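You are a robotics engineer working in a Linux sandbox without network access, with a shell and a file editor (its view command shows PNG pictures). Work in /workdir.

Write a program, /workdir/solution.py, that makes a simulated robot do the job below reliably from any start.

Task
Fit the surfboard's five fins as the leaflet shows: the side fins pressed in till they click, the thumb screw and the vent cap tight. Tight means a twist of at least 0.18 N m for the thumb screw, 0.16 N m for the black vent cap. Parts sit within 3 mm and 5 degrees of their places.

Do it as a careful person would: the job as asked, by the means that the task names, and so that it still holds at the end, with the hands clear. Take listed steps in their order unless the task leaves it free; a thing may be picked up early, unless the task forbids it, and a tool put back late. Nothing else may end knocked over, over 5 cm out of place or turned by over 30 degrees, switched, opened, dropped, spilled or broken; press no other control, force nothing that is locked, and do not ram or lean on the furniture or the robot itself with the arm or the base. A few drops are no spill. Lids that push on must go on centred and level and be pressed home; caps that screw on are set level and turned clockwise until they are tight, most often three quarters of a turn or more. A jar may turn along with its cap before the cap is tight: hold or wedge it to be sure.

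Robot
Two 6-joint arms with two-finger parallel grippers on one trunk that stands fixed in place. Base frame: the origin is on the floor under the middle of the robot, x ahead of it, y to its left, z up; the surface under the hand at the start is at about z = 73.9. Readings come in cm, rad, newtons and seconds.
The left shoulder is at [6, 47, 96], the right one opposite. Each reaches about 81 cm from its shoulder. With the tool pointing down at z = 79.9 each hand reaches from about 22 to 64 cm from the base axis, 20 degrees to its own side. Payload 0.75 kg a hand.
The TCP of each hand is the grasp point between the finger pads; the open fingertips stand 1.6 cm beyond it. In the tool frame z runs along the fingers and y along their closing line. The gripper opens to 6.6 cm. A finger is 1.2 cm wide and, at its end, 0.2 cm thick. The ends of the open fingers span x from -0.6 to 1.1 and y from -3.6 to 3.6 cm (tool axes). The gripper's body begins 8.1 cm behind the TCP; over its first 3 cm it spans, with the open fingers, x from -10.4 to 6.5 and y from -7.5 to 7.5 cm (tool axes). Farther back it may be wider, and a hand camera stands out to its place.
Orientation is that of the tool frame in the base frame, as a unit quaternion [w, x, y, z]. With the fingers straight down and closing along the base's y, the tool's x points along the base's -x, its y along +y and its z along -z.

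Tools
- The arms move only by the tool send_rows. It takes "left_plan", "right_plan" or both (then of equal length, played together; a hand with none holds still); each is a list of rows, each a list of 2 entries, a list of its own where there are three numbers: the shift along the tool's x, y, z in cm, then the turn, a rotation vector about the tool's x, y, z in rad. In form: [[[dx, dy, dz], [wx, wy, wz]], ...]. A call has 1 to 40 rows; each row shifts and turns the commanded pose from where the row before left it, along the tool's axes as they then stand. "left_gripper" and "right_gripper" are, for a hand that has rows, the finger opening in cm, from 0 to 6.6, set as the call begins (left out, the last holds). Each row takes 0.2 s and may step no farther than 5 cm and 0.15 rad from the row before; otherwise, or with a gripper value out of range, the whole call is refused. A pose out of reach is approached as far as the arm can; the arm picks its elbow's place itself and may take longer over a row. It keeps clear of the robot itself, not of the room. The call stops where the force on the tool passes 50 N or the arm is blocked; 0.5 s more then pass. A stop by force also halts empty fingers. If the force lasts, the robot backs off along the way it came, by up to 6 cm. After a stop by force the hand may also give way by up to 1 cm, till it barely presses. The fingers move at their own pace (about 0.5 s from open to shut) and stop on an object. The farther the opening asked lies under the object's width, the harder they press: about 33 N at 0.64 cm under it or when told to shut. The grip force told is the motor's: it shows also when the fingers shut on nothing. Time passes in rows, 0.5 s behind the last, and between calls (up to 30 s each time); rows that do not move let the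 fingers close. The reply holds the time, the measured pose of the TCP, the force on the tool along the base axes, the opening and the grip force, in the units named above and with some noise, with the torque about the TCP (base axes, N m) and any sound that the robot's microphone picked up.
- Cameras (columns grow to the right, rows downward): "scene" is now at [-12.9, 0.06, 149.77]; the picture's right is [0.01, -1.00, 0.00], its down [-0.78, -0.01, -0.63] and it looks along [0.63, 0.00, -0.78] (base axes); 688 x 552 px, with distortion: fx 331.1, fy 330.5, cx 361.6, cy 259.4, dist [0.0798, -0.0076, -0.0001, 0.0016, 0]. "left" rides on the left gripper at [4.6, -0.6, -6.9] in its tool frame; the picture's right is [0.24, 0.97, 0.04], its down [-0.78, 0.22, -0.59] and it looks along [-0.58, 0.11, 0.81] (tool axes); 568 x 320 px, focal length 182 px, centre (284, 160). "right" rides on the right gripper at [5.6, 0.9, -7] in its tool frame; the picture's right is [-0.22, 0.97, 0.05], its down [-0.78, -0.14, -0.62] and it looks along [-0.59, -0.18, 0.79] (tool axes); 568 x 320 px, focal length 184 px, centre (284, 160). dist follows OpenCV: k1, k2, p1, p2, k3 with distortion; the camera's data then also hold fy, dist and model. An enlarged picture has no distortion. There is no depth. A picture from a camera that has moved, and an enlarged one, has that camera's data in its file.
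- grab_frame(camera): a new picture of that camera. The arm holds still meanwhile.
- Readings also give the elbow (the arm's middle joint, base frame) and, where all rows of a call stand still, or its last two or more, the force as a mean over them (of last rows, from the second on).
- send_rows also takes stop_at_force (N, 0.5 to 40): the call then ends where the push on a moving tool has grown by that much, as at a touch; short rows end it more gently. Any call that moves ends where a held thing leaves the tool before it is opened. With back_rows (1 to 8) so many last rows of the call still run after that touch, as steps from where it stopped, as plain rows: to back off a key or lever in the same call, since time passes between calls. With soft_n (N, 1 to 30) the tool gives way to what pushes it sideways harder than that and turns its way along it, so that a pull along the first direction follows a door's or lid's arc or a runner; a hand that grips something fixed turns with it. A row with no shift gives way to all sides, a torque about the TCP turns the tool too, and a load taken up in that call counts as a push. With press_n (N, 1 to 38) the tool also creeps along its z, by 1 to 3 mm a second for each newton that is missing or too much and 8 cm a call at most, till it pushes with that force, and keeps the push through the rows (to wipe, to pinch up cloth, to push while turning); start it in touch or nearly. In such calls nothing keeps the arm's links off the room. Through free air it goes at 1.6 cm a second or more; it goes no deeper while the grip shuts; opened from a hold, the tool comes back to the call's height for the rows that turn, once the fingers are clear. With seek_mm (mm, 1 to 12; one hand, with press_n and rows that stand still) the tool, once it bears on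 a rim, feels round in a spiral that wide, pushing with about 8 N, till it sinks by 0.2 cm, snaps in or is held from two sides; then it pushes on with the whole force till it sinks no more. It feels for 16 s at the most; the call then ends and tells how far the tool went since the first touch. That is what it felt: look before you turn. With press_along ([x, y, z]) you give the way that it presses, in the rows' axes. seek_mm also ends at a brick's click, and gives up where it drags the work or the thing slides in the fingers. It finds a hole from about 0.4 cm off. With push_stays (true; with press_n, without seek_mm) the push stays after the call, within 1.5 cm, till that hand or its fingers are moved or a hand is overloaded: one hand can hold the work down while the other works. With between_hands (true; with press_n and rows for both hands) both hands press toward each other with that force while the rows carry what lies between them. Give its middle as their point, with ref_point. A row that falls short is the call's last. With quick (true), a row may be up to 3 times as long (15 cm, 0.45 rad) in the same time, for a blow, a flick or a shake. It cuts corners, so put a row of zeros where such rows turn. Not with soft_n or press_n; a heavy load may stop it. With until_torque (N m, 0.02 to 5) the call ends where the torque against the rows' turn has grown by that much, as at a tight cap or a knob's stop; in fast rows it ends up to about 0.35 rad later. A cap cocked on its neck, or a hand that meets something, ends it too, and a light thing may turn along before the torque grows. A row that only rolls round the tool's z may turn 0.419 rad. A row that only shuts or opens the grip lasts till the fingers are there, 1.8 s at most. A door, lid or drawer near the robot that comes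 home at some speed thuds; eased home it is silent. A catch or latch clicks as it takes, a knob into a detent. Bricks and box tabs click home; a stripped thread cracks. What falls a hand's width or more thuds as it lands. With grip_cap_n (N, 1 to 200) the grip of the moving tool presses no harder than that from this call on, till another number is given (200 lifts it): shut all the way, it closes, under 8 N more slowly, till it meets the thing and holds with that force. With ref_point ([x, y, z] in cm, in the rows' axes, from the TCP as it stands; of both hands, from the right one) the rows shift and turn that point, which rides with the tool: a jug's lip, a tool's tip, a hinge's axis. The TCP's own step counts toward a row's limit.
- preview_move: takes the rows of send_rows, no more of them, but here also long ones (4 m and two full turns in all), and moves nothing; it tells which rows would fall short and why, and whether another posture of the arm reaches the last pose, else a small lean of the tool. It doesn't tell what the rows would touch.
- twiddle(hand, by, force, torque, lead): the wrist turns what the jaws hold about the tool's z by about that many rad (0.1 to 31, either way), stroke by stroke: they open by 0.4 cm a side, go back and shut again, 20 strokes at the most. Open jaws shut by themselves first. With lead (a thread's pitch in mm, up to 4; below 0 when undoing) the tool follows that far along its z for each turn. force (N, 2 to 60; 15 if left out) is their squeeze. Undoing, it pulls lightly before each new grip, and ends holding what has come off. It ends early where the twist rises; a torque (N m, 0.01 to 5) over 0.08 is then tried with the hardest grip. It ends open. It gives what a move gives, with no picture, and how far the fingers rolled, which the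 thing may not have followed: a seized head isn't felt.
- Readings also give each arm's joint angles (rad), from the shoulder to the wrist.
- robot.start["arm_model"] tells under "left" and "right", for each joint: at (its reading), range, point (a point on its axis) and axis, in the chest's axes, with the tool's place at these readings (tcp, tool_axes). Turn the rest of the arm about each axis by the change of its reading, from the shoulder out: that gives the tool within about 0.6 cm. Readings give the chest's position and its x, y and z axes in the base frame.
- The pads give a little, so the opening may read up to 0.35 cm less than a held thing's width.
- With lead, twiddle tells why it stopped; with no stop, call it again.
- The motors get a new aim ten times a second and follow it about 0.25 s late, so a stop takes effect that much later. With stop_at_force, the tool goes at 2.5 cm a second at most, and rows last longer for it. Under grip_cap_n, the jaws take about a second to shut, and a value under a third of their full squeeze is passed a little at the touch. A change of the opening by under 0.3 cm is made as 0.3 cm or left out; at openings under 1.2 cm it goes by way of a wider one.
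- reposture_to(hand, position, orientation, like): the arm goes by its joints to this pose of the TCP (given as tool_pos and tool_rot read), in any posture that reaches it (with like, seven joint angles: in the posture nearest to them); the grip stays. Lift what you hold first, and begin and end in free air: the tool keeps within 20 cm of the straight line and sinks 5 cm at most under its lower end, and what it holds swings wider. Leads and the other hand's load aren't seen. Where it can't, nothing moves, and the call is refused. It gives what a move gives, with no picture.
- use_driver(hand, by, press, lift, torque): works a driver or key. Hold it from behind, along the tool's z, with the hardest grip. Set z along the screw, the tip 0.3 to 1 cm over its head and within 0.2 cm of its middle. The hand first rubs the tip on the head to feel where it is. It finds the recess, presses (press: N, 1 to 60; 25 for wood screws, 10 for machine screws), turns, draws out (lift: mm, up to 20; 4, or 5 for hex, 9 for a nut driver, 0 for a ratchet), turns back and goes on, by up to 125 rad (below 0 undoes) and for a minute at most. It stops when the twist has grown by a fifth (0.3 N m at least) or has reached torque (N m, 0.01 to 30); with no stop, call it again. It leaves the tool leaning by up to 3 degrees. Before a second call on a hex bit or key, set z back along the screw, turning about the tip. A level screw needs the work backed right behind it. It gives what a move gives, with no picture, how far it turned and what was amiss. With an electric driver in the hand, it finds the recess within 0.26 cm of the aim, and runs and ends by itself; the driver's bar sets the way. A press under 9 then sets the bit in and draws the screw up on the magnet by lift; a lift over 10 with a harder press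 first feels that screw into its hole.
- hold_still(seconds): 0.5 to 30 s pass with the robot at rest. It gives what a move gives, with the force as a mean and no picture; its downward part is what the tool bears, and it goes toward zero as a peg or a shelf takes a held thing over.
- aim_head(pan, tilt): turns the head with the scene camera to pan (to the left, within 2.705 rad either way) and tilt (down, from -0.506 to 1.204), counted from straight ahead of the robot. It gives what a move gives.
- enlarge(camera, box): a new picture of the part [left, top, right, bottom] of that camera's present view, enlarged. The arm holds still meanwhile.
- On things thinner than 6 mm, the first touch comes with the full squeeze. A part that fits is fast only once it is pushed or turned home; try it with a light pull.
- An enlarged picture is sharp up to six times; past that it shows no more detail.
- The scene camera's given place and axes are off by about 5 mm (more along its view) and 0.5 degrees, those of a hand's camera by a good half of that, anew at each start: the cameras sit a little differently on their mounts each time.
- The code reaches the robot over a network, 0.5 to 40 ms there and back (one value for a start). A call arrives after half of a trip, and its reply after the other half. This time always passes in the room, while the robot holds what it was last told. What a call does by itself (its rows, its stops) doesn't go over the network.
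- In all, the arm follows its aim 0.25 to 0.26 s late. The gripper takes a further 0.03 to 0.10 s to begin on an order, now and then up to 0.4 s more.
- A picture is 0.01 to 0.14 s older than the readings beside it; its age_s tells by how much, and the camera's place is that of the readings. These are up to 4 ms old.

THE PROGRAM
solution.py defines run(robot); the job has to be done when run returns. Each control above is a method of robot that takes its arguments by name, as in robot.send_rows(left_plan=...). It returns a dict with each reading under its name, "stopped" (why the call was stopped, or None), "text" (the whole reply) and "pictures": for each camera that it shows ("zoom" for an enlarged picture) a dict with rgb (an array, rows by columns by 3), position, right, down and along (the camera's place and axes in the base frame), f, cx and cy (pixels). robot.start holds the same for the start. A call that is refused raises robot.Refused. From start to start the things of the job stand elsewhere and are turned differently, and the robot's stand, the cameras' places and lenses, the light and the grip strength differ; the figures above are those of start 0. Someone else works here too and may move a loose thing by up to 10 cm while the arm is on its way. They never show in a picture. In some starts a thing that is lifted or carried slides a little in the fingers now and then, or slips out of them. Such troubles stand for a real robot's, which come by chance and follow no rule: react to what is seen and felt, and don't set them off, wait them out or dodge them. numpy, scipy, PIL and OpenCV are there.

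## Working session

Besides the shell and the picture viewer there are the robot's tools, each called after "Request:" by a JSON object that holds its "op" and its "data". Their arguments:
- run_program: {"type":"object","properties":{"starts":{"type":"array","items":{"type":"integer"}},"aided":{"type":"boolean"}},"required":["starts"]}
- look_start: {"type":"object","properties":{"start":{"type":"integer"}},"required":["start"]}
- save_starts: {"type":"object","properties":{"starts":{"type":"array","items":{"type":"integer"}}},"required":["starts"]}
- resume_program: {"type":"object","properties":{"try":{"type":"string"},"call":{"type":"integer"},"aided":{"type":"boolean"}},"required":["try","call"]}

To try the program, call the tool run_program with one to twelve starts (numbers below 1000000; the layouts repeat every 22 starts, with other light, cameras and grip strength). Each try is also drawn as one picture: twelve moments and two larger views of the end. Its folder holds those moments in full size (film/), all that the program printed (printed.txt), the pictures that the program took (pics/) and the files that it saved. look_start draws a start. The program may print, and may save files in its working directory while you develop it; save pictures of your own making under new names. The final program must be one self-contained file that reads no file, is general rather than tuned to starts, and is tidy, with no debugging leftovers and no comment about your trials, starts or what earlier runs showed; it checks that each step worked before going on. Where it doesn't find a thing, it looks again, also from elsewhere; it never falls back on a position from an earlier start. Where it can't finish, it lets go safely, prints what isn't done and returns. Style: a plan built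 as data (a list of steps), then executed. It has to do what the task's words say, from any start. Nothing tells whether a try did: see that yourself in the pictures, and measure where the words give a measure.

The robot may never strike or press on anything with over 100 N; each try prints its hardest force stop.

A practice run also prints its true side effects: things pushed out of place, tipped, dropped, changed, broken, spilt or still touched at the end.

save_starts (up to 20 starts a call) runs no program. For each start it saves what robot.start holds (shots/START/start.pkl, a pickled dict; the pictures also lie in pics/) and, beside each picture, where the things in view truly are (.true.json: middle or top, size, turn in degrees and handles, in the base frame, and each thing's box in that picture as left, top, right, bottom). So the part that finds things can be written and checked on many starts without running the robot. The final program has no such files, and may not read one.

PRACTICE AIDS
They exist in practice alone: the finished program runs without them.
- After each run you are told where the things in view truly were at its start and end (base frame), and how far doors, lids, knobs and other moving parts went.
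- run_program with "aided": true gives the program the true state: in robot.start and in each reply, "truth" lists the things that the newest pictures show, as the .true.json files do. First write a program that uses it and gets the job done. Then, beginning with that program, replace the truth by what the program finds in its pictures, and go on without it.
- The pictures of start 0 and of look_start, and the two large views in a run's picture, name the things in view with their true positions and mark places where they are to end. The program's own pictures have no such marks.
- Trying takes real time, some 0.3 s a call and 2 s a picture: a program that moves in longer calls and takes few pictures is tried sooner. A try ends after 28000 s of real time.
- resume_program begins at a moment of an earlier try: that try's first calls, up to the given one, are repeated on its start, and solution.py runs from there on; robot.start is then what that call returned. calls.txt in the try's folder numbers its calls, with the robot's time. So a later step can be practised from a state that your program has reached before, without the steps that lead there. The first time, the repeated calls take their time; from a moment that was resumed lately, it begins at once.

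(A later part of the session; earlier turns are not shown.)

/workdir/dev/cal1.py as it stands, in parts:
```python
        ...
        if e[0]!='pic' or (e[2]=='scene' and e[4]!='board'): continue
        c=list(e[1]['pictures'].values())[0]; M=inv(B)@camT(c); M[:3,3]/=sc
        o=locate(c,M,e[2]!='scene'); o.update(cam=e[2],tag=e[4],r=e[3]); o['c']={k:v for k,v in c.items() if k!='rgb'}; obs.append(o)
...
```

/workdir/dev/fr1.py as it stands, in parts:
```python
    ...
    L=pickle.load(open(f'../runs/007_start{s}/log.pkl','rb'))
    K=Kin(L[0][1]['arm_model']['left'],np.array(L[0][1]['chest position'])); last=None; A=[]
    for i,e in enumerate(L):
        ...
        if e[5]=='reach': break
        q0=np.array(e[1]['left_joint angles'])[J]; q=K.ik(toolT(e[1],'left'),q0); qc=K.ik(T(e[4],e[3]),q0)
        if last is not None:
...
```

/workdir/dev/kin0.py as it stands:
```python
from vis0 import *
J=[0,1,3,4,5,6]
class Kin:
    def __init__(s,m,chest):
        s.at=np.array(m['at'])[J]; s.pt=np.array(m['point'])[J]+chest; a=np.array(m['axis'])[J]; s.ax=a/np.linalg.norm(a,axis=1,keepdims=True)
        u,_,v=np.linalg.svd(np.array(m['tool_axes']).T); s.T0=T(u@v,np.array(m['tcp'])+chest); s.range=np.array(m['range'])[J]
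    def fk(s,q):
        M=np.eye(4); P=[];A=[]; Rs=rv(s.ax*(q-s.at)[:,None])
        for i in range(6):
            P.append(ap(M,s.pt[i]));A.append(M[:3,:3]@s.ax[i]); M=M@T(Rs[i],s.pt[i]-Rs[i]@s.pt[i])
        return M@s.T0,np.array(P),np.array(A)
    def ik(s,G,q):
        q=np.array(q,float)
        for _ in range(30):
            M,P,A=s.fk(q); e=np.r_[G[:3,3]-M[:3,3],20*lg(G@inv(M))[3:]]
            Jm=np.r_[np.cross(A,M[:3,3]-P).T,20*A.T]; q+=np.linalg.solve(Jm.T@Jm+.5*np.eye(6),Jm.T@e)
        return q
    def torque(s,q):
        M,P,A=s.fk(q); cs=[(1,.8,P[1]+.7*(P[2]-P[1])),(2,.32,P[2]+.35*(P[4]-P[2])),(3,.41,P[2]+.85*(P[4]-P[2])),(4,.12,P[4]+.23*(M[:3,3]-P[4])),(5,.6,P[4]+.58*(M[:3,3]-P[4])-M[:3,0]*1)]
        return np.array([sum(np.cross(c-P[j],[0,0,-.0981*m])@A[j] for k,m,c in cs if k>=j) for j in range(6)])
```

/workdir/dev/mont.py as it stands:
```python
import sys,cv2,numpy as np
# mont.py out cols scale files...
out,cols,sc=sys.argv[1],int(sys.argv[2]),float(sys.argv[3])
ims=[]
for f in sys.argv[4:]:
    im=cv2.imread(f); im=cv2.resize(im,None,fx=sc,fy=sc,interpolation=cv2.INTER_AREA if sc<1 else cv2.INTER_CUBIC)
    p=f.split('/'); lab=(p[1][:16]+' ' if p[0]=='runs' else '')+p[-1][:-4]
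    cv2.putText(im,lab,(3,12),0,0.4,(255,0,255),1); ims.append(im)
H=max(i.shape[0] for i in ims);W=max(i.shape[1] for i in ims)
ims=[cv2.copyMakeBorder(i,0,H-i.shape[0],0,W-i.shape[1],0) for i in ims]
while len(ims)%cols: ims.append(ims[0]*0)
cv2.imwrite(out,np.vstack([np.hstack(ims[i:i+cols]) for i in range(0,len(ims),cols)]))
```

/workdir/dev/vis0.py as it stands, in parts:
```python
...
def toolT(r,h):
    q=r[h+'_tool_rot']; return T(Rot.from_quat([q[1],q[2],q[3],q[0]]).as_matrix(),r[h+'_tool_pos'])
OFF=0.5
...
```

```bash
cd /workdir; sed 's/  */ /g; s/ T \[[^]]*\]//' runs/008_start3/out.txt | grep -v "^\[{" | grep -E "lift|back|stop|reach|^ q|\['" | cut -c1-260;  sed 's/  */ /g; s/ T \[[^]]*\]//' runs/008_start3/out.txt | tail -3 | cut -c1-250; P=runs/008_start3/pics; F=($(ls $P/*zoom.png)); python dev/mont.py pics/b.png 5 0.52 ${F[@]:1:5} ${F[@]:7:4} ${F[@]:12:4} ${F[@]:16:2}; F=($(ls $P/*right.png)); python dev/mont.py pics/a.png 4 0.7 ${F[1]} ${F[2]} ${F[5]} ${F[7]} ${F[9]} ${F[10]} ${F[12]} ${F[14]} ${F[16]} ${F[22]} ${F[23]} ${F[24]}
```

```text
 q [0.969, 0.602, 0.0, 0.719, 0.0, 1.822, 0.192]
pose r t 11.4 cmd [ 40. 0. 102.] err [-0.66 -0.88 0. ] [-2.12 1.03 -7.07] F [-2.5, -3.0, -1.8] w 6.59 0.0 ['right hand out of reach, approached as far as the arm can: row 7 (row 7: the arm is stretched; short by 1.1 cm and 0.122 rad)']
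 q [0.916, 0.869, 0.0, 0.326, 0.084, 1.836, -0.503]
 q [0.785, 0.812, 0.0, 0.405, 0.25, 1.623, -0.611]
pose r t 13.2 cmd [ 35. 3. 104.] err [ 8. -3.7 1.07] [20.13 -0.41 -6.52] F [-3.4, -3.4, -2.0] w 6.59 0.1 ['right hand out of reach, approached as far as the arm can: row 1 (row 1: the arm is stretched; short by 0.6 cm and 0.035 rad)']
 q [0.826, 0.843, 0.0, 0.304, 0.215, 1.712, -0.571]
pose r t 14.4 cmd [ 35. 3. 108.] err [ 8.04 -4.22 -2.25] [ 19.83 2.76 -24.56] F [1.6, 2.0, -1.0] w 6.59 0.0 ['right hand out of reach, approached as far as the arm can: row 3 (row 3: the arm is stretched; short by 1.0 cm and 0.105 rad)']
 q [0.819, 0.869, 0.0, 0.225, 0.216, 1.766, -0.771]
 q [0.749, 0.635, 0.0, 0.733, 0.229, 1.534, 0.15]
pose r t 18.8 cmd [ 33. 5. 108.] err [ 9.49 -6.2 -1.45] [20.04 -0.92 -4.61] F [-3.2, -3.3, -1.3] w 6.59 0.0 ['right hand out of reach, approached as far as the arm can: row 7 (row 7: the arm is stretched; short by 0.9 cm and 0.122 rad)']
 q [0.826, 0.833, 0.0, 0.271, 0.215, 1.754, 0.976]
 q [0.709, 0.74, 0.0, 0.597, 0.586, 1.559, 1.602]
 q [0.639, 0.557, 0.0, 1.213, 1.489, 0.833, 1.48]
 r t 28.6 cmd [ 58.57 -20.35 91.41] err [ 7.89 -1.13 -8.34] [20.3 -0.98 -4.53] F [-8.4, -1.2, 2.7] w 4.51 0.0 ['right hand out of reach, approached as far as the arm can: row 6 (row 6: joint 2 at its end (1 is at the shoulder); short by 0.9 cm and 0.0 rad)']
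 r t 29.5 cmd [ 58.84 -16.53 88.2 ] err [ 7.44 -4.09 -5.59] [20.25 -0.68 -4.58] F [-7.1, -1.0, 1.2] w 4.51 0.1 ['right hand out of reach, approached as far as the arm can: row 2 (row 2: joint 2 at its end (1 is at the shoulder); short by 0.8 cm and 0.0 rad)']
lift r t 34.0 cmd [ 58.84 -16.53 93.2 ] err [ 7.17 -5.74 -7.36] [20.28 0.53 -5.26] F [8.8, 1.6, -3.2] w 0.0 23.4 
show r t 45.6 cmd [ 25. -3. 118.] err [ 7.8 -12.47 -3.47] [ 6.46 -23.21 24.39] F [1.3, -0.3, -2.2] w 0.0 23.0 ['right hand out of reach, approached as far as the arm can: row 5 (row 5: joint 6 at its end (1 is at the shoulder); short by 0.1 cm and 0.052 rad)']
 r t 48.7 cmd [ 58.84 -16.53 103.2 ] err [ 1.66 3.35 11.39] [ 11.89 -20.08 6.49] F [-5.2, -1.5, -1.4] w 0.0 23.7 ['right hand out of reach, approached as far as the arm can: row 12 (row 12: the arm is stretched; short by 2.1 cm and 0.052 rad)']
back r t 52.0 cmd [ 58.84 -16.53 88.2 ] err [ 5.91 5.9 14.21] [ 11.87 -20.75 6.54] F [-2.0, -0.5, 1.3] w 0.0 22.9 ['right hand out of reach, approached as far as the arm can: row 6 (row 6: the arm is stretched; short by 0.4 cm and 0.0 rad)']
lift r t 65.5 cmd [ 52.49 -12.74 88.25] err [ 5.76 5.51 10.93] [ 11.38 -19.89 6.74] F [7.7, 2.8, -0.5] w 0.0 25.9 
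show r t 76.0 cmd [ 25. -3. 118.] err [-4.05 -3.56 1.19] [-15.88 -55.38 55.95] F [0.7, 1.7, 0.0] w 0.0 25.8 ['right hand out of reach, approached as far as the arm can: row 1 (row 1: joint 6 at its end (1 is at the shoulder); short by 0.2 cm and 0.07 rad)']
 r t 78.3 cmd [ 52.49 -12.74 98.25] err [-16.25 17.86 27.29] [ -3.42 -55.75 34.01] F [-2.8, -2.2, -2.8] w 0.0 25.7 ['right hand out of reach, approached as far as the arm can: row 9 (row 9: the arm is stretched; short by 0.9 cm and 0.017 rad)']
 r t 79.1 cmd [ 52.49 -12.74 86.25] err [-15.23 17.91 38.32] [ -4.05 -55.21 34.15] F [-3.4, -1.6, -1.6] w 0.0 25.3 ['right hand out of reach, approached as far as the arm can: row 1 (row 1: the arm is stretched; short by 1.2 cm and 0.0 rad)']
back r t 81.4 cmd [ 52.49 -12.74 83.25] err [-13.53 18.5 39.84] [ -3.58 -55.78 34.03] F [-0.3, -0.3, -0.7] w 0.0 25.6 ['right hand out of reach, approached as far as the arm can: row 9 (row 9: the arm is stretched; short by 0.4 cm and 0.0 rad)']
lift r t 95.1 cmd [ 40.28 -13.79 91. ] err [-11.58 11.03 26.98] [ -4.07 -55.69 34.12] F [3.7, 4.8, 1.2] w 0.0 24.6 
show r t 104.9 cmd [ 25. -3. 118.] err [-29.43 -4.23 1.05] [-37.58 -85.87 75.42] F [-0.6, 1.1, 0.8] w 0.0 25.1 ['right hand out of reach, approached as far as the arm can: row 2 (row 2: joint 6 at its end (1 is at the shoulder); short by 0.1 cm and 0.087 rad)'
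 r t 107.1 cmd [ 40.28 -13.79 101. ] err [-36.01 19.03 27.44] [-24.72 -87.42 63.33] F [0.8, -4.9, -4.0] w 0.0 25.1 ['right hand out of reach, approached as far as the arm can: row 8 (row 8: the arm is stretched; short by 0.5 cm and 0.017 rad)']
 r t 108.0 cmd [ 40.28 -13.79 89. ] err [-32.45 20.61 38.49] [-25.24 -86.88 63.84] F [0.8, -0.1, 0.2] w 0.0 25.2 ['right hand out of reach, approached as far as the arm can: row 2 (row 2: the arm is stretched; short by 1.0 cm and 0.0 rad)']
back r t 109.5 cmd [ 40.28 -13.79 86. ] err [-31.64 21.22 41.07] [-25.05 -86.9 63.79] F [0.9, 1.2, -0.6] w 0.0 25.1 ['right hand out of reach, approached as far as the arm can: row 5 (row 5: the arm is stretched; short by 0.4 cm and 0.0 rad)']
 r t 111.7 cmd [ 40.01 -17.61 89.21] err [-32.95 22.2 40.5 ] [-24.24 -87.35 63.43] F [-0.5, 2.3, 1.4] w 4.54 0.1 ['right hand out of reach, approached as far as the arm can: row 2 (row 2: the arm is stretched; short by 0.8 cm and 0.0 rad)']
 r t 113.4 cmd [ 40.01 -17.61 103.21] err [-43.59 16.64 28.22] [-24.09 -87.65 63.32] F [-1.3, 1.3, 1.9] w 4.54 0.0 ['right hand out of reach, approached as far as the arm can: row 6 (row 6: the arm is stretched; short by 2.3 cm and 0.0 rad)']
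 r t 114.6 cmd [ 35.6 -23.7 99.9] err [-39.01 22.51 31.63] [ 39.37 -30.19 19.29] F [0.2, 0.1, 0.6] w 6.59 0.2 ['right hand out of reach, approached as far as the arm can: row 1 (row 1: the arm is stretched; short by 0.4 cm and 0.087 rad)']
lift r t 124.3 cmd [ 35.6 -23.7 81.4] err [-32.59 35.63 36.46] [ 37.89 -29.86 19.91] F [-2.1, 9.1, 3.9] w 0.0 25.3 
 r t 119.7 cmd [ 35.6 -23.7 76.4] err [-30.98 38.27 39.3 ] [ 38.64 -30.1 19.42] F [0.1, -5.2, -1.6] w 6.59 0.1 
 r t 121.4 cmd [ 35.6 -23.7 76.4] err [-31.05 38.38 39.2 ] [ 38.78 -29.87 19.66] F [1.1, -7.9, -4.3] w 0.0 25.9 
lift r t 124.3 cmd [ 35.6 -23.7 81.4] err [-32.59 35.63 36.46] [ 37.89 -29.86 19.91] F [-2.1, 9.1, 3.9] w 0.0 25.3 
```

View /workdir/pics/b.png

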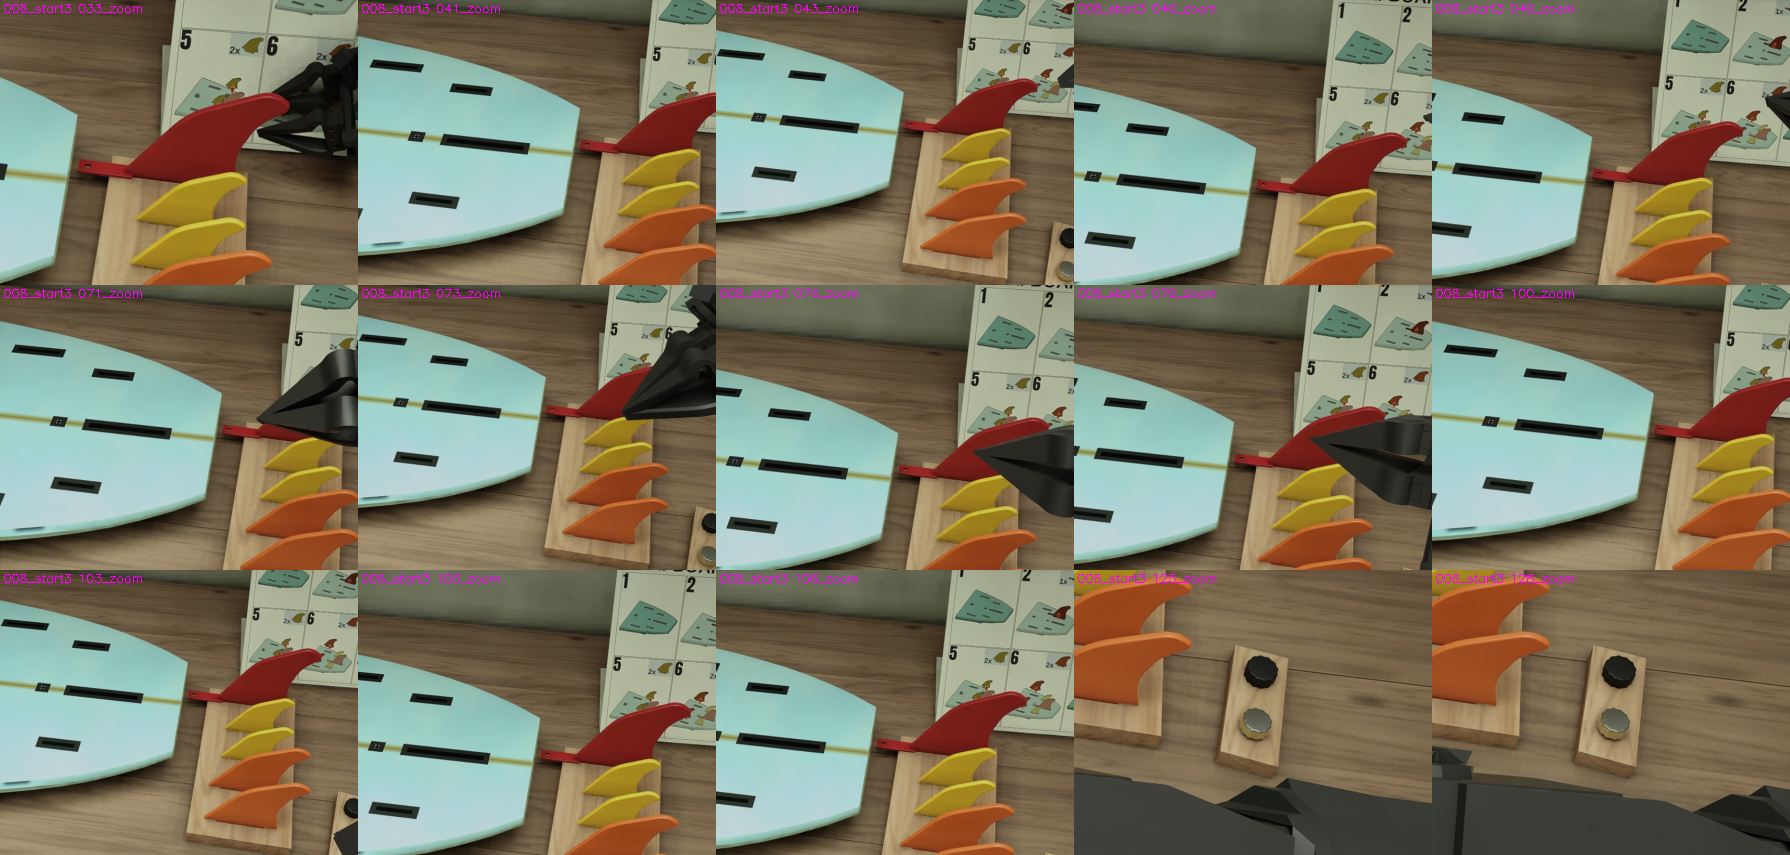

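View /workdir/pics/a.png

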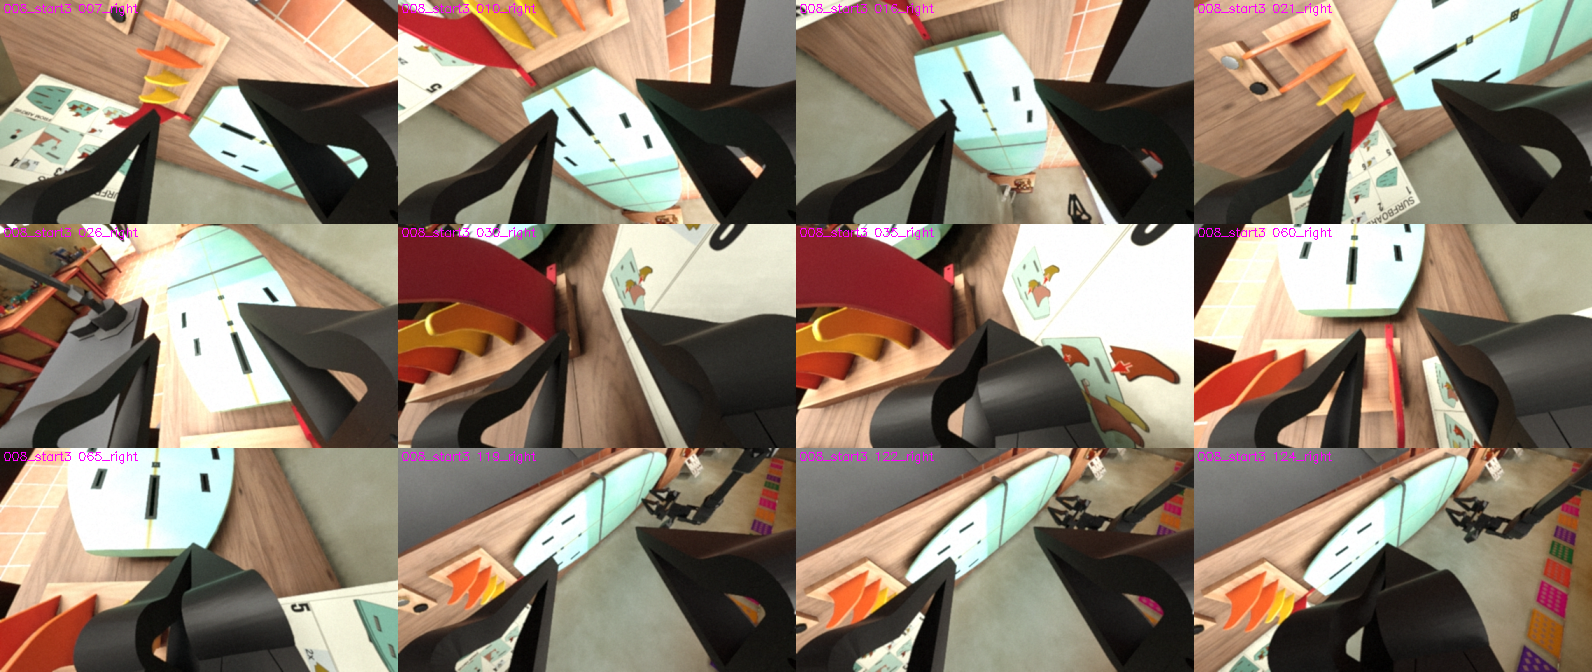

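```bash
mkdir -p /workdir/src; cd /workdir/src; cat > 10_geom.py <<'E'
import itertools

import cv2
import numpy as np
from scipy.optimize import least_squares
from scipy.spatial.transform import Rotation

inv, norm, rad = np.linalg.inv, np.linalg.norm, np.radians
X, Y, Z = np.eye(3)


class Trouble(Exception):
    """A step did not work."""


# ---------------------------------------------------------------- geometry

def turn(vector):
    return Rotation.from_rotvec(vector).as_matrix()


def frame(axes=np.eye(3), place=(0, 0, 0)):
    pose = np.eye(4)
    pose[:3, :3], pose[:3, 3] = axes, place
    return pose


def carry(pose, points):
    return np.asarray(points, float) @ pose[:3, :3].T + pose[:3, 3]


def shifted(pose, by):
    return frame(pose[:3, :3], pose[:3, 3] + by)


def nudged(pose, by):
    """The pose shifted by by[:3] and turned about its own origin by by[3:]."""
    return frame(turn(by[3:]) @ pose[:3, :3], pose[:3, 3] + by[:3])


def gap(start, goal):
    """The nudge that takes start to goal."""
    spin = Rotation.from_matrix(goal[:3, :3] @ start[:3, :3].T).as_rotvec()
    return np.r_[goal[:3, 3] - start[:3, 3], spin]


def unit(vectors):
    return vectors / (norm(vectors, axis=-1, keepdims=True) + 1e-12)


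def upright(place, yaw):
    return frame(turn(Z * yaw), place)


def yaw_of(pose):
    return np.arctan2(pose[1, 0], pose[0, 0])


def tilt_of(pose):
    return np.arccos(np.clip(pose[2, 2], -1, 1))


def hand_pose(place, yaw=0, lean=0, side=0):
    """Fingers down with the tool's x along yaw, then leant toward its x and y (degrees)."""
    down = np.diag([1., -1, -1])
    return frame(turn(Z * rad(yaw)) @ down @ turn(Y * rad(lean)) @ turn(-X * rad(side)), place)


E
cat > 20_arm.py <<'E'
# ---------------------------------------------------------------- the arms

def about(axis, angle):
    c, s = np.cos(angle), np.sin(angle)
    i, j = (axis + 1) % 3, (axis + 2) % 3
    axes = np.eye(3)
    axes[i, i], axes[i, j], axes[j, i], axes[j, j] = c, -s, s, c
    return axes


class Arm:
    """Kinematics, calibration and motion of one arm. Poses are true ones unless called read."""

    JOINTS = [0, 1, 3, 4, 5, 6]
    TOOL_AT_ZERO = np.array([[0., 0, 1], [0, 1, 0], [-1, 0, 0]])
    PLAY = np.array([3.5, 11, 9, 5, 4.5, 4]) * 1e-3     # a command leads its joint by this
    END_MARGIN = np.array([.1, .075, .24, .12, .1, .12])
    STILL = [[0, 0, 0], [0, 0, 0]]

    def __init__(self, link, side):
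        self.link, self.side = link, side
        model = link.robot.start["arm_model"][side]
        chest = np.array(link.robot.start["chest position"])
        points = np.array(model["point"])[self.JOINTS] + chest
        upper = points[2] - points[1]
        self.shoulder, self.sign = points[1], np.sign(model["axis"][0][2])
        self.upper, self.fore = norm(upper), norm(points[4] - points[2])
        self.hand = norm(model["tcp"] + chest - points[4])
        outward = about(2, self.sign * model["at"][0]) @ X
        self.crook = np.arctan2(upper @ outward, upper[2]) - model["at"][1]
        low, high = np.array(model["range"])[self.JOINTS].T
        self.low, self.high = low + self.END_MARGIN, high - self.END_MARGIN
        self.offset, self.flex = np.zeros(6), np.zeros(6)
        self.eye = inv(self.read_pose()) @ Picture(side, link.robot.start["pictures"][side]).pose
        self.local = np.zeros(6)        # what the last look near here found amiss
        self.lead = np.zeros(6)         # commanded minus read joint angles

    def reading(self, name):
        return self.link.state[f"{self.side}_{name}"]

    def read_pose(self):
        w, x, y, z = self.reading("tool_rot")
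        return frame(Rotation.from_quat([x, y, z, w]).as_matrix(), self.reading("tool_pos"))

    def joints(self):
        pose = self.read_pose()
        angles = np.array(self.reading("joint angles"))[self.JOINTS]
        weights = np.repeat([1 / .02, 1 / .0006], 3)
        slope = self.jacobian(angles) * weights[:, None]
        miss = gap(self.forward(angles), pose) * weights
        return angles + np.linalg.solve(slope.T @ slope + np.eye(6) / .001 ** 2, slope.T @ miss)

    def chain(self, q):
        """The tool's pose, and a point and the direction of each joint's axis."""
        waist = about(2, self.sign * q[0])
        fore = waist @ about(1, q[1] + q[2])
        rolled = fore @ about(0, self.sign * q[3])
        hand = rolled @ about(1, q[4]) @ about(0, self.sign * q[5])
        elbow = self.shoulder + waist @ about(1, q[1] + self.crook) @ Z * self.upper
        wrist = elbow + fore[:, 0] * self.fore
        points = np.array([self.shoulder, self.shoulder, elbow, wrist, wrist, wrist])
        axes = np.array([self.sign * Z, waist[:, 1], waist[:, 1], self.sign * fore[:, 0],
                         rolled[:, 1], self.sign * hand[:, 0]])
        return frame(hand @ self.TOOL_AT_ZERO, wrist + hand[:, 0] * self.hand), points, axes

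    def forward(self, q):
        return self.chain(q)[0]

    def jacobian(self, q):
        tool, points, axes = self.chain(q)
        return np.r_[np.cross(axes, tool[:3, 3] - points).T, axes.T]

    def weight_torques(self, q):
        """Rough torques (N m) that the links' weight puts on the joints."""
        tool, points, axes = self.chain(q)
        shoulder, elbow, wrist = points[1:4]
        middles = np.array([.3 * shoulder + .7 * elbow, .37 * elbow + .63 * wrist,
                            .48 * wrist + .52 * tool[:3, 3] - tool[:3, 0]])
        borne = np.array([[1, 1, 1]] * 2 + [[0, 1, 1]] + [[0, 0, 1]] * 3) * [.8, .73, .72]
        moments = borne @ middles - borne.sum(1)[:, None] * points
        return .0981 * (moments[:, 0] * axes[:, 1] - moments[:, 1] * axes[:, 0])

    def inverse(self, pose):
        """Joint angles for a pose, elbow up; a pose beyond reach gives the stretched arm."""
        wrist = pose[:3, 3] - pose[:3, 2] * self.hand - self.shoulder
        heading = np.arctan2(wrist[1], wrist[0])
        cosine = (wrist @ wrist - self.upper ** 2 - self.fore ** 2) / (2 * self.upper * self.fore)
        bend = np.arccos(np.clip(cosine, -1, 1))
        slope = np.arctan2(norm(wrist[:2]), wrist[2]) - np.arctan2(
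            self.fore * np.sin(bend), self.upper + self.fore * np.cos(bend))
        fore = about(2, heading) @ about(1, slope + bend - np.pi / 2)
        rest = fore.T @ pose[:3, :3] @ self.TOOL_AT_ZERO.T
        return np.array([self.sign * heading, slope - self.crook, bend + self.crook - np.pi / 2,
                         self.sign * np.arctan2(rest[1, 0], -rest[2, 0]),
                         np.arccos(np.clip(rest[0, 0], -1, 1)),
                         self.sign * np.arctan2(rest[0, 1], rest[0, 2])])
E
cd ../dev; cat > t.py <<'E'
from kin0 import *
st=pickle.load(open('../shots/0/start.pkl','rb'))
for h in ('left','right'):
    K=Kin(st['arm_model'][h],np.array(st['chest position'])); print(*K.fk(np.zeros(6)),sep='\n')
E
python t.py
```

```text
[[  1.     0.    -0.    11.96]
 [ -0.     1.    -0.    47.  ]
 [  0.     0.     1.   175.97]
 [  0.     0.     0.     1.  ]]
[[  6.    47.    91.18]
 [  6.    47.    95.99]
 [ 11.96  47.   125.99]
 [ 11.96  47.   145.99]
 [ 11.96  47.   155.99]
 [ 11.97  47.01 166.47]]
[[ 0.  0. -1.]
 [-0.  1.  0.]
 [-0.  1.  0.]
 [-0. -0. -1.]
 [-0.  1. -0.]
 [-0.  0. -1.]]
[[  1.    -0.    -0.    11.94]
 [  0.     1.    -0.   -47.01]
 [  0.     0.     1.   175.96]
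 [  0.     0.     0.     1.  ]]
[[  6.   -47.    91.19]
 [  6.   -47.    95.99]
 [ 11.95 -47.   125.98]
 [ 11.94 -47.   145.99]
 [ 11.95 -47.   155.99]
 [ 11.95 -47.   166.46]]
[[ 0.  0.  1.]
 [-0.  1.  0.]
 [-0.  1. -0.]
 [ 0. -0.  1.]
 [-0.  1.  0.]
 [-0. -0.  1.]]
```

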